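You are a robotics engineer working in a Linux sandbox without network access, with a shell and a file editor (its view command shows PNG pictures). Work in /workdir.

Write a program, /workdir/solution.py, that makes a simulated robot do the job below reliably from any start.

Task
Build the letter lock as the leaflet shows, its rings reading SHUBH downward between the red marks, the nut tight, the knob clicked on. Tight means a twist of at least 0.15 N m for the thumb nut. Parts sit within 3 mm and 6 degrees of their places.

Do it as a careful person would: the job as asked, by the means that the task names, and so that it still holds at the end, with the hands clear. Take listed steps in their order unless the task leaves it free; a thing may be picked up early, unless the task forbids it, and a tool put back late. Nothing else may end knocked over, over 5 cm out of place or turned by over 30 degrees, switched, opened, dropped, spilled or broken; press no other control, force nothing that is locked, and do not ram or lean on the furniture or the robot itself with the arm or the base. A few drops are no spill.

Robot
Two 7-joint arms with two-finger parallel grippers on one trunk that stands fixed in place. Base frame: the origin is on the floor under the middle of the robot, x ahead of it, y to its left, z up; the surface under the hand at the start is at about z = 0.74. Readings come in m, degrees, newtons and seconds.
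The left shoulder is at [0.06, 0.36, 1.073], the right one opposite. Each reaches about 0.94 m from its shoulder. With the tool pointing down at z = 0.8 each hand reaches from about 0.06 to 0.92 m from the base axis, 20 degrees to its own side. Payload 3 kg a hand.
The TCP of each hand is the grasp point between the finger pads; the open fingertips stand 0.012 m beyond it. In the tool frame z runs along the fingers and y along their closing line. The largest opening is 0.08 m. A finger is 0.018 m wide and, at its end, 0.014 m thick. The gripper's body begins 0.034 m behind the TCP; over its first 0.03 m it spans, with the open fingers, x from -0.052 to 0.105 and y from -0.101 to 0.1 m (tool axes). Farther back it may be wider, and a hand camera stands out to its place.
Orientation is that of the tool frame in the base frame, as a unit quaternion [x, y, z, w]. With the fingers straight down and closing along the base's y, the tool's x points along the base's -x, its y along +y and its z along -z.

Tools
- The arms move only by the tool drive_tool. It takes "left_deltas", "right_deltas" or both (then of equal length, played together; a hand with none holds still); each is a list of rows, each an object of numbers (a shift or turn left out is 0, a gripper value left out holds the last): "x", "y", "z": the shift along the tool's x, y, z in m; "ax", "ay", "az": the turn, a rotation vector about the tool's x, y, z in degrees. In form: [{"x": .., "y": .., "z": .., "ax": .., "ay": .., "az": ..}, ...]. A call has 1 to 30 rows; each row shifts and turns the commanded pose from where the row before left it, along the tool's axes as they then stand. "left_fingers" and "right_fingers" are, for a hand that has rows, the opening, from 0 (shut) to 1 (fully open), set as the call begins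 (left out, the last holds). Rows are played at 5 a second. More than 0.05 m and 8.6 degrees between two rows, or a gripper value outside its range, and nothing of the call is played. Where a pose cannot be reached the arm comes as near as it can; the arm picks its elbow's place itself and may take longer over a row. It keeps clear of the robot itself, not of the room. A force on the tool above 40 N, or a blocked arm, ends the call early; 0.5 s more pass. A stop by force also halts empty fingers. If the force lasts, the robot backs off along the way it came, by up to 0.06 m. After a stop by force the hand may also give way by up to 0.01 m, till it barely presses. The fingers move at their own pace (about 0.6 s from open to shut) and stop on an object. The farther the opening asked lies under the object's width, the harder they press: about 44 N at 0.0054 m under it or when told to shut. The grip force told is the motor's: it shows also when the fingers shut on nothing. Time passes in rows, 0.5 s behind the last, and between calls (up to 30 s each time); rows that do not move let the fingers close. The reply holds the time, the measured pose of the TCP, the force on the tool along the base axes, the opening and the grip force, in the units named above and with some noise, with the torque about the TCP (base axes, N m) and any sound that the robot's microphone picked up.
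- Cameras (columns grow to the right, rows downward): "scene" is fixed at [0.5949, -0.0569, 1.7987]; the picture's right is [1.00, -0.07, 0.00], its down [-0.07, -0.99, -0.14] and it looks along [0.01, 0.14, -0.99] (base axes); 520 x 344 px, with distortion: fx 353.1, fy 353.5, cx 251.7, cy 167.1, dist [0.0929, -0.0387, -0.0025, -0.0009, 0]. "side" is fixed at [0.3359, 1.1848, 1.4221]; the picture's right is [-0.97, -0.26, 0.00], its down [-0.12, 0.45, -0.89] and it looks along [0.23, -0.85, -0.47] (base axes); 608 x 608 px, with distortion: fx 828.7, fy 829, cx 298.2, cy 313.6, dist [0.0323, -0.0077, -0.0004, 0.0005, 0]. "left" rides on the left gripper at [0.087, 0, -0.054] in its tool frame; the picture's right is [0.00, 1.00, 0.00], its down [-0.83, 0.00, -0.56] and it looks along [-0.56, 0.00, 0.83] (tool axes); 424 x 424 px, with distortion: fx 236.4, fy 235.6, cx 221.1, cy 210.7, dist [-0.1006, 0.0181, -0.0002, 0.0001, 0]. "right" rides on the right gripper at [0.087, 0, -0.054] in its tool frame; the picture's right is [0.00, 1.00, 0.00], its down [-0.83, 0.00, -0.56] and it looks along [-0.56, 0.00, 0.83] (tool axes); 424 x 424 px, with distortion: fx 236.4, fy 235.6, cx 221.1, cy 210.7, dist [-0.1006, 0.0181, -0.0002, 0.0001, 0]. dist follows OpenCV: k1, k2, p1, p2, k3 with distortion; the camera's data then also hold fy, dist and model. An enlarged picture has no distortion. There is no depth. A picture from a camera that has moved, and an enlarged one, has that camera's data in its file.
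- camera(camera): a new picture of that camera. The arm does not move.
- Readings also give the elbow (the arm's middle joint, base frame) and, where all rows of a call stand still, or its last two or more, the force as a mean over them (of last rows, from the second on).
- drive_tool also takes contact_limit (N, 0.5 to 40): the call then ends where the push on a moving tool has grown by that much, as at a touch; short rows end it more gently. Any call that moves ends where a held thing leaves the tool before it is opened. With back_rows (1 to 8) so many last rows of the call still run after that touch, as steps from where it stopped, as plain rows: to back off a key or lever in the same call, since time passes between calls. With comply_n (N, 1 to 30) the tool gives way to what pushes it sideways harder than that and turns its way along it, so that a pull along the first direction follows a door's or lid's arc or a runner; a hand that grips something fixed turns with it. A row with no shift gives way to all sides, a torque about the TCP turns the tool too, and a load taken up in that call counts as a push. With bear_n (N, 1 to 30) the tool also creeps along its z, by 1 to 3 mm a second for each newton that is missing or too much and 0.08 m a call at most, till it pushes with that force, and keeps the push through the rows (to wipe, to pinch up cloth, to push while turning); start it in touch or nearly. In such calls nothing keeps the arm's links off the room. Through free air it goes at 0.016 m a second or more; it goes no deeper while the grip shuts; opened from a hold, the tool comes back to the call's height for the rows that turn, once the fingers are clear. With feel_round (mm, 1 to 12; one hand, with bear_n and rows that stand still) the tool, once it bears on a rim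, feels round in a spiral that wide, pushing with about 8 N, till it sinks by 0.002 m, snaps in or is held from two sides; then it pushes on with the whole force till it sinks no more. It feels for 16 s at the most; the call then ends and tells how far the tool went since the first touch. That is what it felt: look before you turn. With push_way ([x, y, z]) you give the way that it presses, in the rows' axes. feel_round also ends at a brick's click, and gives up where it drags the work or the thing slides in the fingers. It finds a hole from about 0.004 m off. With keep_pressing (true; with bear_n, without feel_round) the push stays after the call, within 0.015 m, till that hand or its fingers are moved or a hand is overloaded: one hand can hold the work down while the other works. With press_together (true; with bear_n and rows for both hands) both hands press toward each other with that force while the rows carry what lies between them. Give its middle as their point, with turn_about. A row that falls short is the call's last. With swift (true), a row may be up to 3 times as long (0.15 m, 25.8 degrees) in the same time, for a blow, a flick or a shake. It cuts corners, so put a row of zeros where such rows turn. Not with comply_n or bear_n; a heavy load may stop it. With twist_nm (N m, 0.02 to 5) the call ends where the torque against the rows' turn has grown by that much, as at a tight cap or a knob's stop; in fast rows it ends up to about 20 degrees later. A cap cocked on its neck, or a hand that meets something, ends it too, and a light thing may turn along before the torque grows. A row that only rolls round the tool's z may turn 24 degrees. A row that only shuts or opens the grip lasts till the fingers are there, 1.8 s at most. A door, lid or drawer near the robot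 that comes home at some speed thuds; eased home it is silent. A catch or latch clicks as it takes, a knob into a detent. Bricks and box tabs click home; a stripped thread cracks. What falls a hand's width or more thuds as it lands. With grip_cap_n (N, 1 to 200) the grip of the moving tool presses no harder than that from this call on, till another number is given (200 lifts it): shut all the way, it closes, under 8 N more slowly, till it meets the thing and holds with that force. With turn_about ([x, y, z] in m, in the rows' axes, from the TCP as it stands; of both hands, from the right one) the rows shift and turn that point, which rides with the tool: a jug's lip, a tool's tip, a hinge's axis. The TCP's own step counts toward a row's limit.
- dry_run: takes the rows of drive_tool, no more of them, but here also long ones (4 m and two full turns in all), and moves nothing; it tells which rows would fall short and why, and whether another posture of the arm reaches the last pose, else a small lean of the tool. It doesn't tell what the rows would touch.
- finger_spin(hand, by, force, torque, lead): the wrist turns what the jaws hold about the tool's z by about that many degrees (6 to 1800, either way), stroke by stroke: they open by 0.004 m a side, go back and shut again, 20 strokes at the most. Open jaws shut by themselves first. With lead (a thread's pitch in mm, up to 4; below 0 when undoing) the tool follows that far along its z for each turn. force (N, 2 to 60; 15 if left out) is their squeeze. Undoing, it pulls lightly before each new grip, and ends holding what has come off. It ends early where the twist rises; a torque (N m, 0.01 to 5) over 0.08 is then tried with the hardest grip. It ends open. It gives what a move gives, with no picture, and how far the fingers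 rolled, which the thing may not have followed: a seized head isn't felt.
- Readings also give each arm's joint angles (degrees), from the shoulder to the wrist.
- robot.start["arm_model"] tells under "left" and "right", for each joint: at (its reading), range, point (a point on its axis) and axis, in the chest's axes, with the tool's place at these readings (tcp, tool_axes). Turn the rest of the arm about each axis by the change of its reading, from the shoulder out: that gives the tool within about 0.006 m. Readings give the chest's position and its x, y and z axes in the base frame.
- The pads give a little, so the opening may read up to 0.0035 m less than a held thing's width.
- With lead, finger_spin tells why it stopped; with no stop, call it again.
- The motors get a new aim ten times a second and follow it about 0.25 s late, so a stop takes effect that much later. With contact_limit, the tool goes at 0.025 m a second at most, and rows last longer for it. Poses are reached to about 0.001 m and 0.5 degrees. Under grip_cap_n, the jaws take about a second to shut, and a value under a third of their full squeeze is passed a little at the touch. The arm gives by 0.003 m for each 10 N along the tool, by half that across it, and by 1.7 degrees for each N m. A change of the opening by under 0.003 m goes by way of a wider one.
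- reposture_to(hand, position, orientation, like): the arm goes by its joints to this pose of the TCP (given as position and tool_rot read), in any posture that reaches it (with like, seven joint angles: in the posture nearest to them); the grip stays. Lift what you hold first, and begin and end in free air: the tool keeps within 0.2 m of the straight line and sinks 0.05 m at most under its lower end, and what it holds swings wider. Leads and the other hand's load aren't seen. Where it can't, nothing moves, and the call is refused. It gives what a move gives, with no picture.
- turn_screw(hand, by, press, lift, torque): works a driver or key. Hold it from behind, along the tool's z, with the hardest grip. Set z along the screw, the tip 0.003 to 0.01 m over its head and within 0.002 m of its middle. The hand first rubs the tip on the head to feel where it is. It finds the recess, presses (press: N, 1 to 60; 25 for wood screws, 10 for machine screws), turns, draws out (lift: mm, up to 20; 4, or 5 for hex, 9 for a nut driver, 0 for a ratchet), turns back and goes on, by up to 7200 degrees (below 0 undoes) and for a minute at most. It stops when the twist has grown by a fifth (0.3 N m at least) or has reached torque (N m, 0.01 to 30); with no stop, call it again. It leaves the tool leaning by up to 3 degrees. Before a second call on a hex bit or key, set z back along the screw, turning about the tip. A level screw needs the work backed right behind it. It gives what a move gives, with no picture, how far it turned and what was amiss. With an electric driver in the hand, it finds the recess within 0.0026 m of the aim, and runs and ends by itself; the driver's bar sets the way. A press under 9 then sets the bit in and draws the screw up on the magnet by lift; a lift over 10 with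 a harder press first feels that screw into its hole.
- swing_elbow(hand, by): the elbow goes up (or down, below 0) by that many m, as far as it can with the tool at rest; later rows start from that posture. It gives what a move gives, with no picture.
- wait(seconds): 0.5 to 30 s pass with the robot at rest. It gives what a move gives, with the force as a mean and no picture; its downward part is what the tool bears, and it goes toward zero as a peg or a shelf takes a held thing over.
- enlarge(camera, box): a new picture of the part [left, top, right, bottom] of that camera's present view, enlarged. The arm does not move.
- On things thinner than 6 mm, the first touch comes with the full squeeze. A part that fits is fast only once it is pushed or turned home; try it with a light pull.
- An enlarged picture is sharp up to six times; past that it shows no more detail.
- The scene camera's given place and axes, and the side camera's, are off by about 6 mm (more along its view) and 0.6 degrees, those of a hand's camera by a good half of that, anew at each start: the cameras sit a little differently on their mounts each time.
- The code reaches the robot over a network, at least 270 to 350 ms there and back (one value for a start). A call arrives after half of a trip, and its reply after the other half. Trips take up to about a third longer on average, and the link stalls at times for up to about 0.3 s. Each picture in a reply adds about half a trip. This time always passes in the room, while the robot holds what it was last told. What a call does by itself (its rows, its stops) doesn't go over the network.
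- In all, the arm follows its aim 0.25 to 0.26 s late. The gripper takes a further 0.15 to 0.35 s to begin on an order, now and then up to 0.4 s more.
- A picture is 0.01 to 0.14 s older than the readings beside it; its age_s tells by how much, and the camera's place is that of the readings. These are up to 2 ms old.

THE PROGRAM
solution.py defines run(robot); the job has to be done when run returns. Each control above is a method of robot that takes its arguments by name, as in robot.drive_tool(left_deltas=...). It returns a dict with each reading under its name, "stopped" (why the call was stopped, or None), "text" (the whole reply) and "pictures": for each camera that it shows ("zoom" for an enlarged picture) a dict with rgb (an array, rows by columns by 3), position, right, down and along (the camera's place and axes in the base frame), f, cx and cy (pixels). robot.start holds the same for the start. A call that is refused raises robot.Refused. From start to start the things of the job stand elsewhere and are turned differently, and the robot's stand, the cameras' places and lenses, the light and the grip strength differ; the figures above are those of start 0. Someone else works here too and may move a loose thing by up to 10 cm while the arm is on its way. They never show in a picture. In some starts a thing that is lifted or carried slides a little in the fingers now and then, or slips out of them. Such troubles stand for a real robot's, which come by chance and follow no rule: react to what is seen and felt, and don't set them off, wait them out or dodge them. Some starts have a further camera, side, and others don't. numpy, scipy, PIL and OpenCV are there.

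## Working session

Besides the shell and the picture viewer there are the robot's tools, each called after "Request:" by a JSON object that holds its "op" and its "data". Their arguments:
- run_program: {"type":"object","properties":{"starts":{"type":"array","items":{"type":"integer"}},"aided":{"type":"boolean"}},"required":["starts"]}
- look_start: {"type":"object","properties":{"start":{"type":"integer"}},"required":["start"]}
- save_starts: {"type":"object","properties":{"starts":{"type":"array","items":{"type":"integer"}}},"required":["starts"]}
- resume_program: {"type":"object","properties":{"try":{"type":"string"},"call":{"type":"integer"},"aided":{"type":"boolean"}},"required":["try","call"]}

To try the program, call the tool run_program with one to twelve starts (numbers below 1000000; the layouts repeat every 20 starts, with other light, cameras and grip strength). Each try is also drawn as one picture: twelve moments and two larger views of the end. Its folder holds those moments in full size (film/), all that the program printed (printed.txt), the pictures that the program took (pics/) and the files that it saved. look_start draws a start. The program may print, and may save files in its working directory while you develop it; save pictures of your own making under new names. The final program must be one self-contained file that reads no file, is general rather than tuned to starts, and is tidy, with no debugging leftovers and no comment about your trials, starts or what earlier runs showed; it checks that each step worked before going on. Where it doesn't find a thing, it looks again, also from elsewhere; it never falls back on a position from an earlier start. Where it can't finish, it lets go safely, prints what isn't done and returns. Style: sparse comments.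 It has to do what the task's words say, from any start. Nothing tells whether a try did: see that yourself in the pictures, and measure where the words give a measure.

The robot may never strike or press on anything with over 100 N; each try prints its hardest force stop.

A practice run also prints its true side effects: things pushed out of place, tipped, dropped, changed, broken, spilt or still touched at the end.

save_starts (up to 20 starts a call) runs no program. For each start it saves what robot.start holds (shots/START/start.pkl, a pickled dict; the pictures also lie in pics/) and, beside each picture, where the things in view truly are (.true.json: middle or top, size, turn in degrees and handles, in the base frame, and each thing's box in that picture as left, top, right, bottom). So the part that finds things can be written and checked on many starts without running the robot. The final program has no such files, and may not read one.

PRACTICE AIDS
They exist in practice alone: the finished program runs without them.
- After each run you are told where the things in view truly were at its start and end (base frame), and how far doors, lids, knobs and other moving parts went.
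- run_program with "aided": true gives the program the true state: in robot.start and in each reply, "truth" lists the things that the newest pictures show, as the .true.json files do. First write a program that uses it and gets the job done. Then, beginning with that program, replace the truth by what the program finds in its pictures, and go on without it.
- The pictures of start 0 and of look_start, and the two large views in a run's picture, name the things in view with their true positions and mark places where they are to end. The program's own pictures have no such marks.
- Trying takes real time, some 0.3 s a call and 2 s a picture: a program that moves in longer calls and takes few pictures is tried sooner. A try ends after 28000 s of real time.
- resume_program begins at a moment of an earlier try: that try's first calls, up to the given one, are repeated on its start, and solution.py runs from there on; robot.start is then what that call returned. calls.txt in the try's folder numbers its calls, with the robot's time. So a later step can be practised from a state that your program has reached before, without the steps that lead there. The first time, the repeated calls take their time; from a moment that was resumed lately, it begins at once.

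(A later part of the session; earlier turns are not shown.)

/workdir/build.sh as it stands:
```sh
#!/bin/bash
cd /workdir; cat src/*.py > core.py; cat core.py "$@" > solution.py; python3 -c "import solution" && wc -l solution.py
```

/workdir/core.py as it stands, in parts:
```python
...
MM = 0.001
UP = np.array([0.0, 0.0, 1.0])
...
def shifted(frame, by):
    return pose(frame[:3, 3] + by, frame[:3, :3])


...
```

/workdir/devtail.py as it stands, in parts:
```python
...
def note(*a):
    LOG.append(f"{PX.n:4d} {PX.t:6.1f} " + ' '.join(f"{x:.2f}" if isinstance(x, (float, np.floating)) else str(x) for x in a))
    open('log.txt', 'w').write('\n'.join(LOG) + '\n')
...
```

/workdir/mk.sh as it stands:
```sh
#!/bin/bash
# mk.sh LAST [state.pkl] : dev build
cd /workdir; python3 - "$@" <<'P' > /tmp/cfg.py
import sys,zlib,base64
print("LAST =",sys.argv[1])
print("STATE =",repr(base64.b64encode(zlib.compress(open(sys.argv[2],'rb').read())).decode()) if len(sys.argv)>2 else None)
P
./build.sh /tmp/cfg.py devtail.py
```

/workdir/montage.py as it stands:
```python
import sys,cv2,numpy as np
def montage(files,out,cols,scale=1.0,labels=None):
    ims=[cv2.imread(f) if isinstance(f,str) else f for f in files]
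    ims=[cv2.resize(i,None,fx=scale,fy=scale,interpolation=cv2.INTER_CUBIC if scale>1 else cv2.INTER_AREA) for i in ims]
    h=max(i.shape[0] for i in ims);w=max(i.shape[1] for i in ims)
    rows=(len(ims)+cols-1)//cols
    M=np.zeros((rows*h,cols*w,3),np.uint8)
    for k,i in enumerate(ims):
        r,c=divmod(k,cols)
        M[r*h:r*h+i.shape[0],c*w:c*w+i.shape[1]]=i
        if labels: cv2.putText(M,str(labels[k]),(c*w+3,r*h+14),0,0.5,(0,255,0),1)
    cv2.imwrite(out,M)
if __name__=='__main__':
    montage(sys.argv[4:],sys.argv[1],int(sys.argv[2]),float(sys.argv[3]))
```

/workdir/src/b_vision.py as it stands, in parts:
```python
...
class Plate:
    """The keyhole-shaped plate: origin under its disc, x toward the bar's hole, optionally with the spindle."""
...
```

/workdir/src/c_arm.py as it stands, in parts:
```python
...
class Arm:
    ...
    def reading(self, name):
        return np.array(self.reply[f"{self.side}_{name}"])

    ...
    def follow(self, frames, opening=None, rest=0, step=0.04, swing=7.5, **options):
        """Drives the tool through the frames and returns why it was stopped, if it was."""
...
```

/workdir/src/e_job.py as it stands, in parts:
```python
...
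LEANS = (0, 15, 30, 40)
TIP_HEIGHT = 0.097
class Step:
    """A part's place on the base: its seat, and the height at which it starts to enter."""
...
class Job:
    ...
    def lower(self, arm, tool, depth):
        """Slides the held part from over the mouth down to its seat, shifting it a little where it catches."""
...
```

```bash
cd /workdir && cat src/e_job.py; grep -n "spin\|click" runs/011_start6/log.txt | cut -c1-900
```

```text
WORD = "SHUBH"
NUT_TWIST = 0.25
# For each part: its width between the pads, the fingertips' height over its foot and their place along it.
GRIPS = {"hub": (0.022, 0.003, 0), "ring": (0.044, 0.0016, 0), "spacer": (0.026, 0.0014, 0), "bar": (0.013, 0.055, 0),
         "plate": (0.028, 0.0012, 0.034), "nut": (0.0304, 0.0026, 0), "knob": (0.017, 0.003, 0)}
SPARE = 0.012
YAWS = np.arange(-180, 180, 5)
LEANS = (0, 15, 30, 40)
TIP_HEIGHT = 0.097


class Step:
    """A part's place on the base: its seat, and the height at which it starts to enter."""

    def __init__(self, kind, height, mouth=TIP_HEIGHT, along=0.0, letter=None, leans=LEANS):
        self.kind, self.letter, self.leans, self.depth = kind, letter, leans, mouth - height
        self.seat = pose([along, 0, height], turn("z", -90 if letter else 0))

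    def __str__(self):
        return f"ring {self.letter}" if self.letter else self.kind


def leaflet():
    steps = []
    for level, letter in enumerate(reversed(WORD)):
        foot = Plate.height + level * SHAPES["hub"].height
        steps += [Step("hub", foot), Step("ring", foot + 0.0014, foot + SHAPES["hub"].height, letter=letter)]
    return steps + [Step("spacer", 0.07), Step("bar", 0.001, 0.008, Plate.span), Step("plate", 0.078),
                    Step("nut", 0.094, leans=(0,)), Step("knob", 0.092, along=Plate.span)]


def grip_frame(kind, frame, yaw, lean):
    """The tool frame that holds a part, with yaw counted from the part's own x."""
    _, height, along = GRIPS[kind]
    depth = 0.009 * abs(np.sin(np.radians(lean))) + 0.012 * np.cos(np.radians(lean))
    return frame @ pose([along, 0, height + depth], tool_axes(yaw, lean))


class Plan:
    """One way to carry a part: the arm, its tool at the pick and the part's frame at the end."""

    def __init__(self, arm, part, yaw, lean, goal, cost):
        self.arm, self.part, self.yaw, self.lean, self.goal, self.cost = arm, part, yaw, lean, goal, cost

    @property
    def tool(self):
        return grip_frame(self.part.kind, self.part.frame, self.yaw, self.lean)


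class Job:
    def __init__(self, robot):
        self.robot, self.bench = robot, Bench()
        self.arms = [Arm(robot, "left"), Arm(robot, "right")]
        self.steps, self.active = leaflet(), self.arms[0]

    # Looking

    def use(self, arm):
        self.active = arm or self.active
        for other in self.arms:
            if other is not arm and other.off(other.home) > 0.02:
                other.travel(other.home, self.bench.floor)
        return arm

    def nearer(self, place):
        return min(self.arms, key=lambda arm: gap(place, arm.chain.points[0]))

    def overview(self, place, distance=0.30, half=0.125, **options):
        arm = self.use(self.nearer(place))
        arm.travel(arm.best_viewpoint(place, distance, rise=8, **options), self.bench.floor)
        return arm, arm.look(place, half)

    def side_view(self, arm, place, half, distance=0.19):
        """A picture of the place from aslant."""
        wanted = unit(unit((place - arm.chain.points[0]) * [1, 1, 0]) - UP)
        self.use(arm).travel(arm.best_viewpoint(place, distance, wanted, rise=-10), self.bench.floor)
        return arm.look(place, half)

    def survey(self, xs=(0.55, 0.78), ys=(0.42, 0.21, 0.0, -0.21, -0.42)):
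        return [self.overview(np.array([x, y, self.bench.mat_z]), 0.34, 0.15, yaws=(-90, 0, 90))
                for row, y in enumerate(ys) for x in (xs[::-1] if row % 2 else xs)]

    def map_parts(self, views, kinds):
        for arm, picture in views:
            picture.mount(arm.mounting)
        if not self.bench.base:
            self.bench.find_mat([picture for _, picture in views])
        self.bench.loose = distinct([part for _, picture in views
                                     for part in find_parts(picture, kinds, self.bench.levels, self.bench.allows)])
        note("map", sorted((p.kind, round(p.support, 2)) for p in self.bench.loose))  #D

    def calibrate(self, arm):
        """Finds how the arm's camera is mounted from views all round a hub or ring; returns the mat's height."""
        side = np.sign(arm.home[1, 3])
        parts = sorted(self.bench.loose, key=lambda part: gap(part.middle, [0.55, 0.2 * side]))
        for part in [part for part in parts if part.frame[2, 3] == self.bench.mat_z][:4]:
            pictures = []
            for yaw, lean, distance, rise in ((-70, 0, 0.22, 0), (-70, 30, 0.22, 0), (0, 10, 0.34, 25), (0, -10, 0.22, -20),
                                              (70, 0, 0.22, 0), (85, 40, 0.2, -15), (85, 40, 0.33, 20)):
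                tool = arm.viewpoint(part.middle, distance, side * yaw, lean, rise)[0]
                if arm.chain.inverse([arm.raised(tool, self.bench.floor)])[1][0] < 1:
                    self.use(arm).travel(tool, self.bench.floor)
                    pictures.append(arm.look(part.middle, part.shape.radius + 0.016))
            if len(pictures) >= 5:
                mounting, frame, support = fit_mounting(pictures, part.shape, part.frame, arm.mounting)
                note("cal", arm.side, mounting[:3, 3] / MM, rotation_vector(mounting[:3, :3]), frame[:3, 3] / MM, support)  #D
                if support > 0.5:
                    arm.mounting = mounting
                    return frame[2, 3]
        raise Trouble(f"the {arm.side} camera could not be calibrated")

    def find_base(self):
        for rough in sorted((part for part in self.bench.loose if part.kind == "plate"), key=lambda part: part.middle[0]):
            arm, above = self.overview(rough.middle, 0.26, 0.07)
            for part in find_parts(above, ["plate"], self.bench.levels, self.bench.allows):
                aslant = self.side_view(arm, part.middle + 0.04 * UP, 0.07, 0.26)
                guess = shifted(part.frame, (self.bench.mat_z + STANDS["base"] - part.frame[2, 3]) * UP)
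                frame, support = fit_shape([above, aslant], SHAPES["base"], guess, SLIDE + RISE + SPIN)
                spindle = edge_support(aslant, SPINDLE, shifted(frame, Plate.height * UP))
                note("base", frame[:3, 3] / MM, bearing(frame[:3, 0]), support, spindle)  #D
                if support > 0.3 and spindle > 0.25:
                    self.bench.base = Part("base", pose([*frame[:2, 3], guess[2, 3]], frame[:3, :3]))
                    self.bench.loose = [part for part in self.bench.loose if self.bench.allows(part)]
                    return
        raise Trouble("the spindle was not found")

    def prepare(self):
        self.use(None)
        views = self.survey()
        self.map_parts(views, ["ring", "hub"])
        self.bench.mat_z = min(self.calibrate(arm) for arm in self.arms[::-1])
        self.map_parts(views, list(FACES))
        self.find_base()

    def locate(self, step):
        """A loose part for this step, as fresh pictures show it."""
        kinds = list(FACES)
        for search in range(3):
            known = [part for part in self.bench.loose if part.kind == step.kind]
            for old in sorted(known, key=lambda part: part.middle[0] + 0.3 * abs(part.middle[1])):
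                arm, above = self.overview(old.middle)
                found = [part for part in self.bench.update(above, kinds) if part.kind == step.kind]
                for part in sorted(found, key=lambda part: gap(part.middle, old.middle)):
                    if self.examine(arm, part, above, step.letter):
                        return part
            if search < 2:
                self.map_parts(self.survey(), kinds)
        raise Trouble(f"no {step.kind} was found")

    def examine(self, arm, part, above, letter):
        """Confirms a part from the side and finds what it stands on; a ring's x is turned to the letter."""
        aslant = self.side_view(arm, part.middle, part.size + 0.014)
        rough = fit_shape([aslant], part.shape, part.frame, SLIDE + RISE + part.spin, reach=0.009)[0]
        frame = fit_shape([above, aslant], part.shape, part.frame, SLIDE + RISE + part.spin, reach=0.009)[0]
        support = edge_support(aslant, part.shape, rough)
        levels = self.bench.levels + [self.bench.mat_z + STANDS.get(part.kind, 0), frame[2, 3] + 0.003]
        level = min(levels, key=lambda level: abs(level - frame[2, 3]))
        note("examine", part.kind, frame[:3, 3] / MM, support)  #D
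        show(aslant, [(part.shape, rough)])  #D
        part.frame = pose([*frame[:2, 3], level if level != levels[-1] else frame[2, 3]], frame[:3, :3])
        if letter and support > 0.5:
            first = read_ring(aslant, rough)
            part.frame[:3, :3] = turn("z", (first or 0) + 45 * list(LETTERS).index(letter))
            return first is not None
        return support > 0.5

    # Planning

    def grip_costs(self, kind, frame, leans, ignored=None):
        """How awkward each grip on a part at this frame is, by arm, lean and yaw."""
        tools = np.array([grip_frame(kind, frame, yaw, lean) for lean in leans for yaw in YAWS])
        room = self.bench.clearance(tools, GRIPS[kind][0] + SPARE, ignored)
        cost = np.where(room > 0.0025, 150 * np.maximum(0.012 - room, 0), np.inf)
        if kind == "plate":
            cost[np.tile(YAWS % 180 != 0, len(leans))] = np.inf
        costs, free = np.tile(cost, (2, 1)), np.isfinite(cost)
        for arm, row in zip(self.arms, costs if free.any() else []):
            strain = np.maximum(*(arm.chain.inverse(frames)[1] for frames in
                                  (tools[free], [arm.raised(tool, self.bench.floor) for tool in tools[free]])))
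            row[free] += np.where(strain < 1.6, 2 * strain + 3 * strain ** 3, np.inf)
            row += 3 * gap(frame[:3, 3], arm.chain.points[0])
        return costs.reshape(2, len(leans), len(YAWS))

    def plan(self, part, goal, leans, keep_yaw, source=None):
        """The easiest way to carry the part to the goal frame with one grip, if there is one."""
        turned = np.abs(wrap(YAWS[None] - YAWS[:, None]))
        if not keep_yaw:
            extra = 0.002 * np.abs(wrap(YAWS[None] + bearing(goal[:3, 0]) - YAWS[:, None] - bearing(part.frame[:3, 0])))
        else:
            extra = np.where(turned == 0, 0, np.inf if part.kind == "plate" else 3 + 0.01 * turned)
        pick = self.grip_costs(part.kind, part.frame, leans, source or part)
        total = pick[..., None] + self.grip_costs(part.kind, goal, leans, source or part)[..., None, :] + extra
        if not np.isfinite(total.min()):
            return None
        arm, lean, start, end = np.unravel_index(total.argmin(), total.shape)
        return Plan(self.arms[arm], part, YAWS[start], leans[lean], goal @ pose(axes=turn("z", YAWS[end] - YAWS[start])),
                    total.min())

    def plan_relay(self, part, seat, step):
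        """A way to carry the part to a free spot from which it can go to its seat."""
        for spot in self.bench.free_spots(part):
            spot = pose(spot[:3, 3], seat[:3, :3])
            if self.plan(Part(part.kind, spot), seat, step.leans, part.kind == "plate", part):
                plan = self.plan(part, spot, (-15, 0, 15, 30, 40, 47), part.kind == "plate")
                if plan:
                    return plan
        raise Trouble(f"the {part.kind} cannot be reached")

    # Handling

    def pick(self, plan):
        arm, part = self.use(plan.arm), plan.part
        arm.travel(plan.tool, self.bench.floor, opening=GRIPS[part.kind][0] + SPARE)
        arm.move([shifted(plan.tool, 0.035 * UP)], step=0.02, rest=1)
        picture = arm.look(part.middle, part.size + 0.016)
        frame, support = fit_shape([picture], part.shape, part.frame, SLIDE + RISE + part.spin, reach=0.008)
        note("pick", part.kind, arm.side, plan.yaw + bearing(part.frame[:3, 0]), plan.lean, (frame - part.frame)[:3, 3] / MM, support)  #D
        if support < 0.45 or gap(frame[:3, 3], part.frame[:3, 3]) > 0.003:
            raise Trouble(f"the {part.kind} is no longer where it was seen")
        part.frame = pose([*frame[:2, 3], part.frame[2, 3]], frame[:3, :3])
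        self.grip(arm, part, plan.tool)
        self.bench.loose.remove(part)
        if part.kind in STANDS and part.frame[2, 3] > self.bench.mat_z + 0.002:
            self.bench.holders[part.kind] = apply(part.frame, Bench.HOLDERS[part.kind])
        arm.move([shifted(arm.aim, 0.02 * UP)], step=0.004)

    def grip(self, arm, part, tool):
        if not (arm.steer(tool, [0.02, 0.006], 0.003, 4) and arm.steer(tool, [0.002, 0], 0.0007, 4)):
            raise Trouble(f"the fingers met something on their way to the {part.kind}")
        held = np.linalg.inv(arm.pose) @ part.frame
        held[1, 3] = 0
        arm.set_fingers(0)
        note("grip", arm.opening / MM, arm.reading("gripper_force"), arm.reading("ft_force"))  #D
        if not -0.0045 < arm.opening - GRIPS[part.kind][0] < 0.002:
            raise Trouble(f"the grip on the {part.kind} failed")
        arm.held = Part(part.kind, held)

    def check_hold(self, arm, picture):
        """Measures where the part now sits between the fingers."""
        held, tool, to_tool = arm.held, arm.pose, np.linalg.inv(arm.pose)
        half, expected = GRIPS[held.kind][0] / 2, tool @ held.frame

        def behind_hand(points):
            x, y, z = apply(to_tool, points).T
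            return (np.abs(y) > half - 0.001) & (np.abs(x + 0.008) < 0.022) | (z < -0.026 - 0.39 * x)

        frame, support = fit_shape([picture], held.shape, expected, SLIDE, 0.002, behind_hand)
        note("hold", (frame - expected)[:3, 3] / MM, support, arm.opening / MM, truth_of(Part(held.kind, expected), tool))  #D
        show(picture, [(held.shape, frame)])  #D
        if support < 0.35 or gap(frame[:3, 3], expected[:3, 3]) > 0.002:
            x, y, z = tool[:3, :3].T
            freedom = [(*(3 * x), 0, 0, 0), (*(0.5 * y), 0, 0, 0), (*(2 * z), 0, 0, 0), (0, 0, 0, *(2 * y))]
            frame, support = fit_shape([picture], held.shape, expected, freedom, 0.008, behind_hand)
            note("SLID", (frame - expected)[:3, 3] / MM, rotation_vector(frame[:3, :3] @ expected[:3, :3].T), support)  #D
            show(picture, [(held.shape, frame)])  #D
            if support < 0.4:
                raise Trouble(f"the {held.kind} has shifted in the fingers")
        held.frame = to_tool @ frame

    def lower(self, arm, tool, depth):
        """Slides the held part from over the mouth down to its seat, shifting it a little where it catches."""
        arm.steer(tool, [depth + 0.005, depth + 0.002], 0.001, 4)
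        slow = np.arange(depth - 0.001, max(depth - 0.014, 0.002), -0.003)
        fast = np.linspace(depth - 0.013, 0.002, int(depth / 0.025) + 2)[1:] if depth > 0.016 else []
        for aside in [np.zeros(3), *circle(0.0008, 0, 4), *circle(0.0016, 0, 7)]:
            aimed, height = shifted(tool, aside), arm.pose[2, 3] - tool[2, 3]
            if (arm.steer(aimed, [h for h in slow if h < height], 0.0005, 4)
                    and arm.steer(aimed, [h for h in fast if h < height], 0.002, 6)):
                arm.steer(aimed, [-0.002], 0.0004, 2.5)
            height = arm.pose[2, 3] - tool[2, 3]
            note("lower", (arm.pose - tool)[:3, 3] / MM, arm.reading("ft_force"))  #D
            if height < 0.004:
                return aimed
            arm.move([shifted(arm.aim, 0.002 * UP)], step=0.001)
        raise Trouble(f"the {arm.held.kind} stopped {height / MM:.0f} mm over its seat")

    def release(self, arm):
        opening, arm.held = max(arm.opening, GRIPS[arm.held.kind][0]) + SPARE, None
        arm.set_fingers(opening)
        arm.move([shifted(arm.aim, 0.015 * UP)], step=0.005)

    def put_down(self, arm, goal):
        kind, tool = arm.held.kind, goal @ np.linalg.inv(arm.held.frame)
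        arm.travel(tool, self.bench.floor)
        arm.move([shifted(tool, 0.03 * UP)], step=0.02)
        arm.steer(tool, [0.004], 0.003, 4) and arm.steer(tool, [-0.004], 0.0005, 2.5)
        self.release(arm)
        self.bench.loose.append(Part(kind, goal))

    def mount(self, arm, step, seat):
        """Carries the held part to the lock, lines it up with the spindle or the bar and lowers it."""
        tip = shifted(seat, (self.bench.base.frame[2, 3] + TIP_HEIGHT - TIP.height - seat[2, 3]) * UP)
        tool = seat @ np.linalg.inv(arm.held.frame)
        back = -unit(tool[:3, 0] * [1, 1, 0]) * (arm.held.shape.radius + 0.012)
        arm.travel(shifted(tool, back), tip[2, 3] + 0.022)
        picture = arm.look(apply(arm.pose, arm.held.middle) - 0.25 * back, arm.held.size + 0.022)
        self.check_hold(arm, picture)
        if step.kind not in ("bar", "plate"):
            frame, support = fit_shape([picture], TIP, tip, SLIDE, reach=0.002)
            note("tip", (frame - tip)[:3, 3] / MM, support)  #D
            if support > 0.5 and gap(frame[:3, 3], tip[:3, 3]) < 0.003:
                seat = shifted(seat, frame[:3, 3] - tip[:3, 3])
                self.bench.base.frame = shifted(self.bench.base.frame, frame[:3, 3] - tip[:3, 3])
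        tool = seat @ np.linalg.inv(arm.held.frame)
        arm.move([shifted(tool, (arm.aim[2, 3] - tool[2, 3]) * UP)], step=0.01)
        if not arm.steer(tool, [step.depth + 0.008], 0.003, 4):
            raise Trouble(f"the {step} met something on its way down")
        return self.lower(arm, tool, step.depth)

    def screw(self, arm):
        for _ in range(8):
            arm.reply = self.robot.finger_spin(hand=arm.side, by=600, force=15, torque=NUT_TWIST, lead=1.25)
            arm.aim = arm.pose
            note("spin", arm.pose[:3, 3] / MM, arm.opening / MM, [l for l in arm.reply["text"].splitlines() if not l.startswith(("left_", "right_", "chest"))], [k for k in arm.reply if not k.startswith(("left_", "right_", "chest"))])  #D
            if arm.reply["stopped"]:
                return

    def click(self, arm, tool):
        for limit in (15, 30):
            stopped = arm.follow([shifted(tool, -0.016 * UP + arm.trim)], step=0.001, contact_limit=limit)
            note("click", (arm.pose - tool)[:3, 3] / MM, arm.reading("ft_force"), [l for l in arm.reply["text"].splitlines() if not l.startswith(("left_", "right_", "chest"))])  #D

    def seat(self, step):
        return self.bench.base.frame @ step.seat

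    def seated(self, step):
        """Looks whether the step's part is in its place; returns its frame, a ring's with x to its letter."""
        seat = self.seat(step)
        part = Part(step.kind, seat)
        picture = self.side_view(self.active, part.middle, part.size + 0.014)
        frame, support = fit_shape([picture], part.shape, seat, SLIDE, reach=0.003)
        note("seated", (frame - seat)[:3, 3] / MM, support)  #D
        show(picture, [(part.shape, frame)])  #D
        if support < 0.45 or gap(frame[:3, 3], seat[:3, 3]) > 0.004:
            return None
        if step.letter:
            first = read_ring(picture, frame)
            if first is None:
                raise Trouble(f"the {step} could not be read")
            frame[:3, :3] = turn("z", first + 45 * list(LETTERS).index(step.letter))
            note("letter", wrap(bearing(frame[:3, 0]) - bearing(seat[:3, 0])))  #D
        return frame

    def bring(self, step, seat):
        for _ in range(3):
            part = self.locate(step)
            plan = self.plan(part, seat, step.leans, step.kind in ("ring", "plate"))
            if plan:
                self.pick(plan)
                tool = self.mount(plan.arm, step, plan.goal)
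                if step.kind == "nut":
                    self.screw(plan.arm)
                if step.kind == "knob":
                    self.click(plan.arm, tool)
                return self.release(plan.arm)
            plan = self.plan_relay(part, seat, step)
            self.pick(plan)
            self.put_down(plan.arm, plan.goal)
        raise Trouble(f"the {step} could not be brought within reach")

    def recover(self):
        for arm in self.arms:
            if arm.held and arm.opening > GRIPS[arm.held.kind][0] - 0.006:
                arm.move([arm.raised(arm.aim, self.bench.floor)], step=0.004)
                part = Part(arm.held.kind, arm.pose @ arm.held.frame)
                self.put_down(arm, pose(self.bench.free_spots(part)[0][:3, 3], turn("z", bearing(part.frame[:3, 0]))))
            arm.held = None
            if arm.opening < 0.05:
                arm.set_fingers(arm.opening + SPARE)

    def fit(self, step):
        for attempt in range(6):
            try:
                if not attempt or self.seated(step) is None:
                    self.bring(step, self.seat(step))
                    if self.seated(step) is None and step.kind not in ("nut", "knob"):
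                        raise Trouble(f"the {step} is not in its place")
                self.bench.built.append(Part(step.kind, self.seat(step)))
                return
            except Trouble as trouble:
                print(f"{step}: {trouble}")
                note("TROUBLE", trouble)  #D
                self.recover()
        raise Trouble(f"the {step} could not be fitted")


17: 534 1265.5 spin [679.7  13.5 870.2] 45.40 ['time_s: 1265.5', 'fingers rolled: 600.0', 'strokes: 5'] ['stopped', 'text', 'time_s', 'fingers rolled', 'strokes', 'truth', 'pictures']
18: 535 1309.3 spin [679.3  14.3 868.8] 45.30 ['time_s: 1309.3', 'fingers rolled: 600.0', 'strokes: 4'] ['stopped', 'text', 'time_s', 'fingers rolled', 'strokes', 'truth', 'pictures']
19: 536 1362.9 spin [679.   12.7 867. ] 45.00 ['time_s: 1362.9', 'fingers rolled: 600.0', 'strokes: 5'] ['stopped', 'text', 'time_s', 'fingers rolled', 'strokes', 'truth', 'pictures']
20:   [537 finger_spin] the twist at the wrist rose to the torque asked for 
21: 537 1404.7 spin [679.3  13.7 866.7] 45.70 ['time_s: 1404.7', 'fingers rolled: 362.0', 'strokes: 5', 'stopped: the twist at the wrist rose to the torque asked for'] ['stopped', 'text', 'time_s', 'fingers rolled', 'strokes', 'truth', 'pictures']
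39: 565 1461.8 click [ -0.1  -0.7 -15.6] [ 0.3 -0.1 -0.3] ['time_s: 1461.8', "right joints allow a turn about the tool's z of: [40.0, -340.0]"]
40: 566 1462.8 click [ -0.2  -0.7 -15.6] [ 0.7 -0.1 -0.2] ['time_s: 1462.8', "right joints allow a turn about the tool's z of: [40.0, -340.0]"]
```

```bash
cd /workdir && ls runs/011_start6 runs/011_start6/film | head -80; ls start0/pics; cat dev.py | head -60
```

```text
runs/011_start6:
calls.txt
film
film.png
fit_0515.pkl
fit_0515_000.jpg
fit_0527.pkl
fit_0527_001.jpg
fit_0542.pkl
fit_0542_002.jpg
fit_0546.pkl
fit_0546_003.jpg
fit_0558.pkl
fit_0558_004.jpg
fit_0571.pkl
fit_0571_005.jpg
log.txt
pics
printed.txt
sides.txt
solution.py
state_13.pkl
state_14.pkl
state_15.pkl

runs/011_start6/film:
00_0s.png
01_41s.png
02_102s.png
03_168s.png
04_237s.png
05_332s.png
06_512s.png
07_705s.png
08_872s.png
09_1022s.png
10_1266s.png
11_1473s.png
000_left.json
000_left.png
000_right.json
000_right.png
000_scene.json
000_scene.png
000_side.json
000_side.png
from core import *
import pickle,time,sys,glob
from montage import montage
np.set_printoptions(precision=2,suppress=True,linewidth=200)
def repic(d,m=None):
    n=d['nominal']
    p=Picture(dict(rgb=d['rgb'],f=d['focal'],cx=d['centre'][0],cy=d['centre'][1],position=n[:3,3],right=n[:3,0],down=n[:3,1],along=n[:3,2]),np.linalg.inv(n)@d['frame'] if m is None else m)
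    return p
def overlay(pic,items,s=1,hidden=None):
    im=cv2.resize(pic.rgb[...,::-1],None,fx=s,fy=s,interpolation=cv2.INTER_CUBIC)
    for shape,frame in items:
        e=visible_edges(pic,shape,frame,hidden)
        for p in pic.project(apply(frame,e[:,:3])): cv2.circle(im,tuple(np.round(((p+.5)*s-.5)*4).astype(int)),3,(0,255,0),-1,cv2.LINE_AA,2)
    return im
NAMES={'steel hub':'hub','letter ring':'ring','copper spacer':'spacer','shackle bar':'bar','end plate':'plate','thumb nut':'nut','bar knob':'knob','lock spindle':'base'}
import json,os,core
from PIL import Image
core.note=lambda *a:None
def loadpic(run,n,m=None):
    d=json.load(open(f'{run}/pics/{n:03d}_zoom.json'));d['rgb']=np.array(Image.open(f'{run}/pics/{n:03d}_zoom.png').convert('RGB'))
    return Picture(d,np.eye(4) if m is None else m)
def calls(run): return open(f'{run}/calls.txt').read().splitlines()
def zooms(run):
    ns=sorted(int(os.path.basename(f)[:3]) for f in glob.glob(f'{run}/pics/*_zoom.png'))
    sides=open(f'{run}/sides.txt').read().split() if os.path.exists(f'{run}/sides.txt') else ['left']*6+['right']*200
    return list(zip(ns,sides))
def state(run,i=0): return pickle.load(open(f'{run}/state_{i:02d}.pkl','rb'))
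def bench_of(st):
    b=Bench();b.__dict__.update(st['bench']);return b
def runpics(run):
    st=state(run);M=dict(left=st['arms'][0]['mounting'],right=st['arms'][1]['mounting'])
    return {n:(lambda n=n,s=s:loadpic(run,n,M[s])) for n,s in zooms(run)}
```

View /workdir/start0/pics/000_scene.png

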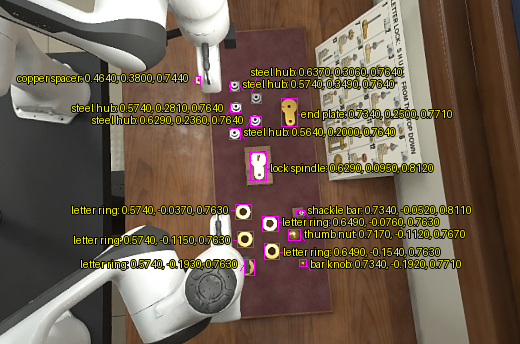

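```bash
cd /workdir && ls v | head -100; python3 montage.py v/m.png 3 0.6 runs/011_start6/fit_*.jpg
```

```text
a.png
b.png
scenes.png
```

View /workdir/v/m.png

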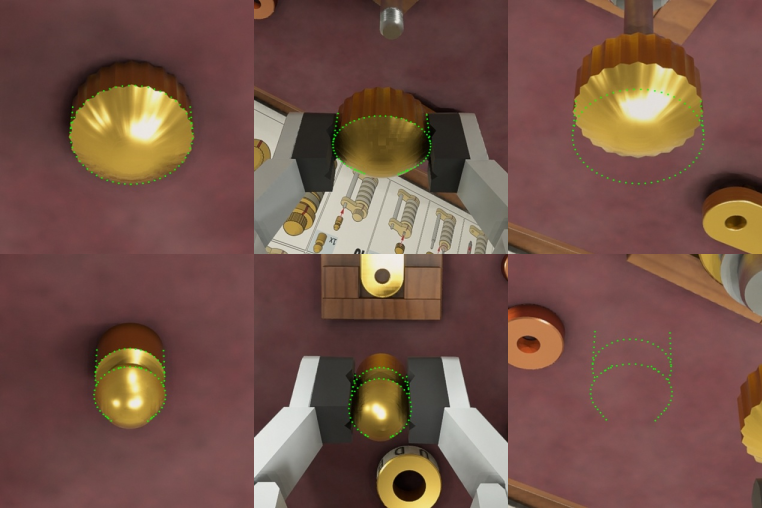

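```bash
cd /workdir && ls runs; ls runs/001_start0/pics runs/002_start0/pics 2>/dev/null | head -60; ./mk.sh 15
```

```text
002_start0
003_start0
004_start0
005_start0
006_start0
007_start1
007_start17
007_start19
007_start8
008_start0
008_start3
009_start0
009_start12
009_start3
009_start6
010_start12
010_start3
010_start6
011_start6
runs/002_start0/pics:
000_left.json
000_left.png
000_right.json
000_right.png
000_scene.json
000_scene.png
000_side.json
000_side.png
002_left.json
002_left.png
003_zoom.json
003_zoom.png
004_zoom.json
004_zoom.png
005_zoom.json
005_zoom.png
1225 solution.py
```

```bash
cd /workdir && python3 - <<'P'
import re
s=open('src/e_job.py').read()
s=s.replace('''    """A part's place on the base: its seat, and the height at which it starts to enter."""

    def __init__(self, kind, height, mouth=TIP_HEIGHT, along=0.0, letter=None, leans=LEANS):
        self.kind, self.letter, self.leans, self.depth = kind, letter, leans, mouth - height
''','''    """A part's place on the base: its seat, how far over it the part starts to enter, and the last bit that takes force."""

    def __init__(self, kind, height, mouth=TIP_HEIGHT, along=0.0, letter=None, leans=LEANS, forced=0.0):
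        self.kind, self.letter, self.leans, self.depth, self.forced = kind, letter, leans, mouth - height, forced
''')
s=s.replace('''Step("nut", 0.094, leans=(0,)), Step("knob", 0.092, along=Plate.span)]''','''Step("nut", 0.086, leans=(0,), forced=0.008), Step("knob", 0.086, along=Plate.span, forced=0.004)]''')
s=s.replace('''        return self.lower(arm, tool, step.depth)
''','''        return shifted(self.lower(arm, shifted(tool, step.forced * UP), step.depth - step.forced), -step.forced * UP)
''')
s=s.replace('''        for limit in (15, 30):
            stopped = arm.follow([shifted(tool, -0.016 * UP + arm.trim)], step=0.001, contact_limit=limit)
''','''        for limit in (4, 4, 4, 4, 4, 4, 4):
            if abs(arm.reading("ft_force")[2]) > 26:
                break
            stopped = arm.follow([shifted(tool, -0.012 * UP + arm.trim)], step=0.0005, contact_limit=limit)
''')
s=s.replace('''            note("click", (arm.pose - tool)[:3, 3] / MM, arm.reading("ft_force"), [l for l in arm.reply["text"].splitlines() if not l.startswith(("left_", "right_", "chest"))])  #D
''','''            note("click", (arm.pose - tool)[:3, 3] / MM, arm.reading("ft_force"), [l for l in arm.reply["text"].splitlines() if not l.startswith(("left", "right", "chest", "stopped"))], [k for k in arm.reply if not k.startswith(("left", "right", "chest"))])  #D
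        arm.follow([shifted(tool, 0.004 * UP + arm.trim)], step=0.0005, contact_limit=abs(arm.reading("ft_force")[2]) + 2)
        note("pull", (arm.pose - tool)[:3, 3] / MM, arm.reading("ft_force"))  #D
''')
s=s.replace('''[l for l in arm.reply["text"].splitlines() if not l.startswith(("left_", "right_", "chest"))], [k for k in arm.reply if not k.startswith(("left_", "right_", "chest"))])  #D
            if arm.reply["stopped"]:''','''arm.reading("ft_torque"), arm.reply["fingers rolled"])  #D
            if arm.reply["stopped"]:''')
open('src/e_job.py','w').write(s)
P
./mk.sh 15
```

```text
1229 solution.py
```

Request:
{"op": "run_program", "data": {"starts": [6,3,2,4,5,7,9,10], "aided": true}}

```text
start 6: the program ran to its end; ended at 1510 s after 583 calls; force stops 0; side effects: none; picture: runs/012_start6/film.png
truly, at the start (base frame, m): steel hub middle [0.624, 0.113, 0.764], turned -90.0 degrees; letter ring middle [0.624, -0.137, 0.763], turned -20.0 degrees; steel hub middle [0.624, 0.181, 0.764], turned -90.0 degrees; letter ring middle [0.624, -0.215, 0.763], turned 110.0 degrees; steel hub middle [0.624, 0.249, 0.764], turned -90.0 degrees; letter ring middle [0.624, -0.293, 0.763], turned -130.0 degrees; steel hub middle [0.678, 0.157, 0.764], turned 101.0 degrees; letter ring middle [0.699, -0.176, 0.763], turned 40.0 degrees; steel hub middle [0.694, 0.215, 0.764], turned -90.0 degrees; letter ring middle [0.699, -0.254, 0.763], turned -70.0 degrees; copper spacer middle [0.772, -0.027, 0.762], turned -100.0 degrees; shackle bar middle [0.784, -0.152, 0.811], turned -90.0 degrees; end plate middle [0.784, 0.15, 0.771], turned -90.0 degrees; thumb nut middle [0.784, -0.227, 0.767], turned -90.0 degrees; bar knob middle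 [0.766, -0.303, 0.771], turned 21.0 degrees; lock spindle middle [0.679, -0.005, 0.812], turned -90.0 degrees
truly, at the end (base frame, m): steel hub middle [0.679, 0.014, 0.791], turned -122.0 degrees; letter ring middle [0.68, 0.014, 0.779], turned -113.0 degrees; steel hub middle [0.679, 0.014, 0.778], turned -91.0 degrees; letter ring middle [0.679, 0.014, 0.791], turned 67.0 degrees; steel hub middle [0.679, 0.014, 0.803], turned -86.0 degrees; letter ring middle [0.679, 0.014, 0.804], turned 158.0 degrees; steel hub middle [0.68, 0.013, 0.816], turned 80.0 degrees; letter ring middle [0.68, 0.013, 0.816], turned -113.0 degrees; steel hub middle [0.68, 0.014, 0.828], turned -91.0 degrees; letter ring middle [0.68, 0.014, 0.829], turned -23.0 degrees; copper spacer middle [0.679, 0.014, 0.838], turned -131.0 degrees; shackle bar middle [0.679, -0.032, 0.813], turned -81.0 degrees; end plate middle [0.679, -0.004, 0.846], turned -91.0 degrees; thumb nut middle [0.679, 0.014, 0.859], turned -108.0 degrees; bar knob middle [0.679, -0.032, 0.864], turned 20.0 degrees; lock spindle middle [0.679, -0.004, 0.812], turned -90.0 degrees
hub: the hub is no longer where it was seen
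583 1509.8

start 3: the program ran to its end; ended at 1275 s after 493 calls; force stops 0; side effects: none; picture: runs/012_start3/film.png
truly, at the start (base frame, m): steel hub middle [0.574, 0.113, 0.764], turned -90.0 degrees; letter ring middle [0.574, -0.137, 0.763], turned -20.0 degrees; steel hub middle [0.557, 0.175, 0.764], turned 154.0 degrees; letter ring middle [0.56, -0.213, 0.763], turned -50.0 degrees; steel hub middle [0.574, 0.249, 0.764], turned -90.0 degrees; letter ring middle [0.574, -0.293, 0.763], turned -130.0 degrees; steel hub middle [0.644, 0.147, 0.764], turned -90.0 degrees; letter ring middle [0.649, -0.176, 0.763], turned 40.0 degrees; steel hub middle [0.638, 0.195, 0.764], turned 96.0 degrees; letter ring middle [0.649, -0.254, 0.763], turned -70.0 degrees; copper spacer middle [0.572, 0.003, 0.762], turned -44.0 degrees; shackle bar middle [0.734, -0.152, 0.811], turned -90.0 degrees; end plate middle [0.734, 0.15, 0.771], turned -90.0 degrees; thumb nut middle [0.734, -0.227, 0.767], turned -90.0 degrees; bar knob middle [0.734, -0.292, 0.771], turned -90.0 degrees; lock spindle middle [0.629, -0.005, 0.812], turned -90.0 degrees
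truly, at the end (base frame, m): steel hub middle [0.628, 0.013, 0.778], turned -89.0 degrees; letter ring middle [0.628, 0.013, 0.791], turned 68.0 degrees; steel hub middle [0.628, 0.013, 0.791], turned 163.0 degrees; letter ring middle [0.628, 0.013, 0.779], turned -113.0 degrees; steel hub middle [0.628, 0.013, 0.803], turned -89.0 degrees; letter ring middle [0.628, 0.013, 0.803], turned 157.0 degrees; steel hub middle [0.629, 0.012, 0.815], turned -93.0 degrees; letter ring middle [0.629, 0.012, 0.816], turned -113.0 degrees; steel hub middle [0.628, 0.012, 0.828], turned 97.0 degrees; letter ring middle [0.628, 0.012, 0.828], turned -22.0 degrees; copper spacer middle [0.572, 0.003, 0.762], turned -44.0 degrees; shackle bar middle [0.734, -0.152, 0.811], turned -90.0 degrees; end plate middle [0.734, 0.15, 0.771], turned -90.0 degrees; thumb nut middle [0.734, -0.227, 0.767], turned -90.0 degrees; bar knob middle [0.734, -0.292, 0.771], turned -90.0 degrees; lock spindle middle [0.629, -0.006, 0.812], turned -89.0 degrees
ring H: the right arm was stopped: stopped in row 4 (right hand): the held thing left the tool; the commanded pose is now the measured one
ring S: the right arm was stopped: stopped in row 7 (right hand): the held thing left the tool; the commanded pose is now the measured one
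spacer: the spacer cannot be reached
spacer: the spacer cannot be reached
spacer: the spacer cannot be reached
spacer: the spacer cannot be reached
spacer: the spacer cannot be reached
spacer: the spacer cannot be reached
Trouble('the spacer could not be fitted')
493 1274.2

start 2: the program ran to its end; ended at 1791 s after 714 calls; force stops 0; side effects: none; picture: runs/012_start2/film.png
truly, at the start (base frame, m): steel hub middle [0.574, 0.163, 0.764], turned -90.0 degrees; letter ring middle [0.574, -0.087, 0.763], turned -20.0 degrees; steel hub middle [0.567, 0.225, 0.764], turned -2.0 degrees; letter ring middle [0.574, -0.165, 0.763], turned 110.0 degrees; steel hub middle [0.578, 0.284, 0.764], turned 11.0 degrees; letter ring middle [0.574, -0.243, 0.763], turned -130.0 degrees; steel hub middle [0.643, 0.21, 0.764], turned -27.0 degrees; letter ring middle [0.649, -0.126, 0.763], turned 40.0 degrees; steel hub middle [0.644, 0.265, 0.764], turned -90.0 degrees; letter ring middle [0.649, -0.204, 0.763], turned -70.0 degrees; copper spacer middle [0.772, 0.178, 0.762], turned 4.0 degrees; shackle bar middle [0.734, -0.102, 0.811], turned -90.0 degrees; end plate middle [0.734, 0.2, 0.771], turned -90.0 degrees; thumb nut middle [0.717, -0.173, 0.767], turned -11.0 degrees; bar knob middle [0.734, -0.242, 0.771], turned -90.0 degrees; lock spindle middle [0.629, 0.045, 0.812], turned -90.0 degrees
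truly, at the end (base frame, m): steel hub middle [0.63, 0.064, 0.778], turned -94.0 degrees; letter ring middle [0.63, 0.064, 0.779], turned -113.0 degrees; steel hub middle [0.629, 0.064, 0.791], turned -2.0 degrees; letter ring middle [0.629, 0.064, 0.791], turned 68.0 degrees; steel hub middle [0.629, 0.064, 0.803], turned 11.0 degrees; letter ring middle [0.63, 0.064, 0.803], turned 157.0 degrees; steel hub middle [0.629, 0.064, 0.815], turned -25.0 degrees; letter ring middle [0.63, 0.064, 0.816], turned -113.0 degrees; steel hub middle [0.629, 0.064, 0.828], turned -89.0 degrees; letter ring middle [0.629, 0.064, 0.828], turned -22.0 degrees; copper spacer middle [0.629, 0.064, 0.838], turned 4.0 degrees; shackle bar middle [0.628, 0.018, 0.813], turned -89.0 degrees; end plate middle [0.716, 0.162, 0.767], turned -81.0 degrees; thumb nut middle [0.717, -0.173, 0.767], turned -11.0 degrees; bar knob middle [0.734, -0.242, 0.771], turned -90.0 degrees
plate: the left arm was stopped: stopped in row 7 (left hand): the held thing left the tool; the commanded pose is now the measured one
plate: no plate was found
plate: no plate was found
plate: no plate was found
plate: no plate was found
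plate: no plate was found
Trouble('the plate could not be fitted')
714 1790.2

start 4: the program ran to its end; ended at 1591 s after 603 calls; force stops 0; side effects: none; picture: runs/012_start4/film.png
truly, at the start (base frame, m): steel hub middle [0.624, 0.213, 0.764], turned -90.0 degrees; letter ring middle [0.624, -0.037, 0.763], turned -20.0 degrees; steel hub middle [0.611, 0.295, 0.764], turned -100.0 degrees; letter ring middle [0.624, -0.115, 0.763], turned 110.0 degrees; steel hub middle [0.624, 0.349, 0.764], turned -90.0 degrees; letter ring middle [0.624, -0.193, 0.763], turned -130.0 degrees; steel hub middle [0.694, 0.247, 0.764], turned -90.0 degrees; letter ring middle [0.699, -0.076, 0.763], turned 40.0 degrees; steel hub middle [0.679, 0.322, 0.764], turned 11.0 degrees; letter ring middle [0.699, -0.154, 0.763], turned -70.0 degrees; copper spacer middle [0.603, 0.142, 0.762], turned -150.0 degrees; shackle bar middle [0.784, -0.052, 0.811], turned -90.0 degrees; end plate middle [0.784, 0.25, 0.771], turned -90.0 degrees; thumb nut middle [0.784, -0.127, 0.767], turned -90.0 degrees; bar knob middle [0.784, -0.192, 0.771], turned -90.0 degrees; lock spindle middle [0.679, 0.095, 0.812], turned -90.0 degrees
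truly, at the end (base frame, m): steel hub middle [0.679, 0.114, 0.778], turned -91.0 degrees; letter ring middle [0.679, 0.114, 0.804], turned 157.0 degrees; steel hub middle [0.68, 0.114, 0.791], turned -101.0 degrees; letter ring middle [0.678, 0.114, 0.779], turned -114.0 degrees; steel hub middle [0.679, 0.114, 0.803], turned -101.0 degrees; letter ring middle [0.68, 0.114, 0.791], turned 67.0 degrees; steel hub middle [0.679, 0.114, 0.816], turned -82.0 degrees; letter ring middle [0.679, 0.114, 0.816], turned -114.0 degrees; steel hub middle [0.679, 0.114, 0.828], turned 10.0 degrees; letter ring middle [0.679, 0.114, 0.829], turned -24.0 degrees; copper spacer middle [0.679, 0.114, 0.838], turned -151.0 degrees; shackle bar middle [0.679, 0.067, 0.813], turned -53.0 degrees; end plate middle [0.679, 0.095, 0.846], turned -90.0 degrees; thumb nut middle [0.679, 0.114, 0.859], turned -114.0 degrees; bar knob middle [0.679, 0.067, 0.864], turned -69.0 degrees; lock spindle middle [0.679, 0.096, 0.812], turned -91.0 degrees
ring H: the ring is no longer where it was seen
603 1590.4

start 5: the program ran to its end; ended at 1596 s after 595 calls; force stops 0; side effects: none; picture: runs/012_start5/film.png
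truly, at the start (base frame, m): steel hub middle [0.624, 0.063, 0.764], turned -90.0 degrees; letter ring middle [0.624, -0.187, 0.763], turned -20.0 degrees; steel hub middle [0.624, 0.131, 0.764], turned -90.0 degrees; letter ring middle [0.624, -0.265, 0.763], turned 110.0 degrees; steel hub middle [0.624, 0.199, 0.764], turned -90.0 degrees; letter ring middle [0.624, -0.343, 0.763], turned -130.0 degrees; steel hub middle [0.71, 0.085, 0.764], turned -161.0 degrees; letter ring middle [0.699, -0.226, 0.763], turned 40.0 degrees; steel hub middle [0.694, 0.165, 0.764], turned -90.0 degrees; letter ring middle [0.699, -0.304, 0.763], turned -70.0 degrees; copper spacer middle [0.776, 0.173, 0.762], turned -14.0 degrees; shackle bar middle [0.784, -0.202, 0.811], turned -90.0 degrees; end plate middle [0.784, 0.1, 0.771], turned -90.0 degrees; thumb nut middle [0.804, -0.262, 0.767], turned 148.0 degrees; bar knob middle [0.784, -0.342, 0.771], turned -90.0 degrees; lock spindle middle [0.679, -0.055, 0.812], turned -90.0 degrees
truly, at the end (base frame, m): steel hub middle [0.68, -0.036, 0.778], turned -93.0 degrees; letter ring middle [0.68, -0.036, 0.779], turned -112.0 degrees; steel hub middle [0.68, -0.036, 0.791], turned -104.0 degrees; letter ring middle [0.68, -0.036, 0.791], turned 68.0 degrees; steel hub middle [0.679, -0.037, 0.803], turned -89.0 degrees; letter ring middle [0.679, -0.036, 0.804], turned 157.0 degrees; steel hub middle [0.679, -0.036, 0.816], turned -157.0 degrees; letter ring middle [0.679, -0.036, 0.816], turned -113.0 degrees; steel hub middle [0.679, -0.036, 0.828], turned -90.0 degrees; letter ring middle [0.679, -0.036, 0.829], turned -23.0 degrees; copper spacer middle [0.68, -0.036, 0.838], turned -24.0 degrees; shackle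 bar middle [0.679, -0.082, 0.813], turned -77.0 degrees; end plate middle [0.679, -0.054, 0.846], turned -91.0 degrees; thumb nut middle [0.68, -0.036, 0.859], turned 93.0 degrees; bar knob middle [0.679, -0.082, 0.864], turned -90.0 degrees; lock spindle middle [0.679, -0.054, 0.812], turned -90.0 degrees
595 1595.7

start 7: the program ran to its end; ended at 1514 s after 577 calls; force stops 0; side effects: none; picture: runs/012_start7/film.png
truly, at the start (base frame, m): steel hub middle [0.578, 0.135, 0.764], turned 8.0 degrees; letter ring middle [0.574, -0.137, 0.763], turned -20.0 degrees; steel hub middle [0.574, 0.181, 0.764], turned -90.0 degrees; letter ring middle [0.574, -0.215, 0.763], turned 110.0 degrees; steel hub middle [0.574, 0.249, 0.764], turned -90.0 degrees; letter ring middle [0.574, -0.293, 0.763], turned -130.0 degrees; steel hub middle [0.644, 0.147, 0.764], turned -90.0 degrees; letter ring middle [0.649, -0.176, 0.763], turned 40.0 degrees; steel hub middle [0.663, 0.199, 0.764], turned -154.0 degrees; letter ring middle [0.649, -0.254, 0.763], turned -70.0 degrees; copper spacer middle [0.762, 0.357, 0.762], turned 72.0 degrees; shackle bar middle [0.734, -0.152, 0.811], turned -90.0 degrees; end plate middle [0.734, 0.15, 0.771], turned -90.0 degrees; thumb nut middle [0.734, -0.227, 0.767], turned -90.0 degrees; bar knob middle [0.739, -0.308, 0.771], turned -104.0 degrees; lock spindle middle [0.629, -0.005, 0.812], turned -90.0 degrees
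truly, at the end (base frame, m): steel hub middle [0.629, 0.014, 0.778], turned 11.0 degrees; letter ring middle [0.629, 0.014, 0.779], turned -111.0 degrees; steel hub middle [0.629, 0.014, 0.791], turned -88.0 degrees; letter ring middle [0.629, 0.014, 0.791], turned 68.0 degrees; steel hub middle [0.629, 0.013, 0.803], turned -87.0 degrees; letter ring middle [0.629, 0.013, 0.804], turned 159.0 degrees; steel hub middle [0.63, 0.014, 0.816], turned -94.0 degrees; letter ring middle [0.629, 0.014, 0.816], turned -112.0 degrees; steel hub middle [0.629, 0.014, 0.828], turned -154.0 degrees; letter ring middle [0.629, 0.014, 0.829], turned -22.0 degrees; copper spacer middle [0.629, 0.014, 0.838], turned 69.0 degrees; shackle bar middle [0.63, -0.033, 0.813], turned -90.0 degrees; end plate middle [0.629, -0.005, 0.846], turned -90.0 degrees; thumb nut middle [0.629, 0.014, 0.859], turned 122.0 degrees; bar knob middle [0.63, -0.033, 0.864], turned -103.0 degrees; lock spindle middle [0.629, -0.004, 0.812], turned -90.0 degrees
spacer: the spacer is no longer where it was seen
577 1513.1

start 9: the program ran to its end; ended at 1497 s after 568 calls; force stops 0; side effects: none; picture: runs/012_start9/film.png
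truly, at the start (base frame, m): steel hub middle [0.574, 0.113, 0.764], turned -90.0 degrees; letter ring middle [0.574, -0.137, 0.763], turned -20.0 degrees; steel hub middle [0.574, 0.181, 0.764], turned -90.0 degrees; letter ring middle [0.574, -0.215, 0.763], turned 110.0 degrees; steel hub middle [0.593, 0.265, 0.764], turned -128.0 degrees; letter ring middle [0.574, -0.293, 0.763], turned -130.0 degrees; steel hub middle [0.644, 0.147, 0.764], turned -90.0 degrees; letter ring middle [0.649, -0.176, 0.763], turned 40.0 degrees; steel hub middle [0.644, 0.215, 0.764], turned -90.0 degrees; letter ring middle [0.649, -0.254, 0.763], turned -70.0 degrees; copper spacer middle [0.776, 0.194, 0.762], turned 144.0 degrees; shackle bar middle [0.734, -0.152, 0.811], turned -90.0 degrees; end plate middle [0.734, 0.15, 0.771], turned -90.0 degrees; thumb nut middle [0.749, -0.213, 0.767], turned -52.0 degrees; bar knob middle [0.734, -0.292, 0.771], turned -90.0 degrees; lock spindle middle [0.629, -0.005, 0.812], turned -90.0 degrees
truly, at the end (base frame, m): steel hub middle [0.629, 0.014, 0.778], turned -91.0 degrees; letter ring middle [0.629, 0.014, 0.779], turned -113.0 degrees; steel hub middle [0.63, 0.013, 0.803], turned -90.0 degrees; letter ring middle [0.629, 0.013, 0.791], turned 66.0 degrees; steel hub middle [0.629, 0.013, 0.791], turned -130.0 degrees; letter ring middle [0.63, 0.013, 0.804], turned 157.0 degrees; steel hub middle [0.629, 0.014, 0.816], turned -65.0 degrees; letter ring middle [0.628, 0.013, 0.816], turned -113.0 degrees; steel hub middle [0.629, 0.013, 0.828], turned -91.0 degrees; letter ring middle [0.629, 0.013, 0.829], turned -23.0 degrees; copper spacer middle [0.629, 0.013, 0.838], turned 143.0 degrees; shackle bar middle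 [0.629, -0.032, 0.813], turned -91.0 degrees; end plate middle [0.629, -0.004, 0.846], turned -91.0 degrees; thumb nut middle [0.629, 0.013, 0.859], turned -77.0 degrees; bar knob middle [0.629, -0.032, 0.864], turned -91.0 degrees; lock spindle middle [0.629, -0.005, 0.812], turned -90.0 degrees
hub: the left arm was stopped: stopped in row 1 (left hand): the held thing left the tool; the commanded pose is now the measured one
568 1496.3

start 10: the program ran to its end; ended at 153 s after 57 calls; force stops 0; side effects: none; picture: runs/012_start10/film.png
truly, at the start (base frame, m): steel hub middle [0.562, 0.149, 0.764], turned 106.0 degrees; letter ring middle [0.556, -0.069, 0.763], turned 122.0 degrees; steel hub middle [0.574, 0.231, 0.764], turned -90.0 degrees; letter ring middle [0.569, -0.156, 0.763], turned 0.0 degrees; steel hub middle [0.574, 0.299, 0.764], turned -90.0 degrees; letter ring middle [0.574, -0.243, 0.763], turned -130.0 degrees; steel hub middle [0.644, 0.179, 0.764], turned -21.0 degrees; letter ring middle [0.649, -0.126, 0.763], turned 40.0 degrees; steel hub middle [0.644, 0.265, 0.764], turned -90.0 degrees; letter ring middle [0.649, -0.204, 0.763], turned -70.0 degrees; copper spacer middle [0.72, 0.033, 0.762], turned -132.0 degrees; shackle bar middle [0.734, -0.102, 0.811], turned -90.0 degrees; end plate middle [0.734, 0.2, 0.771], turned -90.0 degrees; thumb nut middle [0.734, -0.177, 0.767], turned -90.0 degrees; bar knob middle [0.734, -0.242, 0.771], turned -90.0 degrees; lock spindle middle [0.629, 0.045, 0.812], turned -90.0 degrees
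truly, at the end (base frame, m): steel hub middle [0.562, 0.149, 0.764], turned 106.0 degrees; letter ring middle [0.556, -0.069, 0.763], turned 122.0 degrees; steel hub middle [0.574, 0.231, 0.764], turned -90.0 degrees; letter ring middle [0.569, -0.156, 0.763], turned 0.0 degrees; steel hub middle [0.574, 0.299, 0.764], turned -90.0 degrees; letter ring middle [0.574, -0.243, 0.763], turned -130.0 degrees; steel hub middle [0.644, 0.179, 0.764], turned -21.0 degrees; letter ring middle [0.649, -0.126, 0.763], turned 40.0 degrees; steel hub middle [0.644, 0.265, 0.764], turned -90.0 degrees; letter ring middle [0.649, -0.204, 0.763], turned -70.0 degrees; copper spacer middle [0.72, 0.033, 0.762], turned -132.0 degrees; shackle bar middle [0.734, -0.102, 0.811], turned -90.0 degrees; end plate middle [0.734, 0.2, 0.771], turned -90.0 degrees; thumb nut middle [0.734, -0.177, 0.767], turned -90.0 degrees; bar knob middle [0.734, -0.242, 0.771], turned -90.0 degrees; lock spindle middle [0.629, 0.045, 0.812], turned -90.0 degrees
Trouble('the spindle was not found')
57 152.6
```

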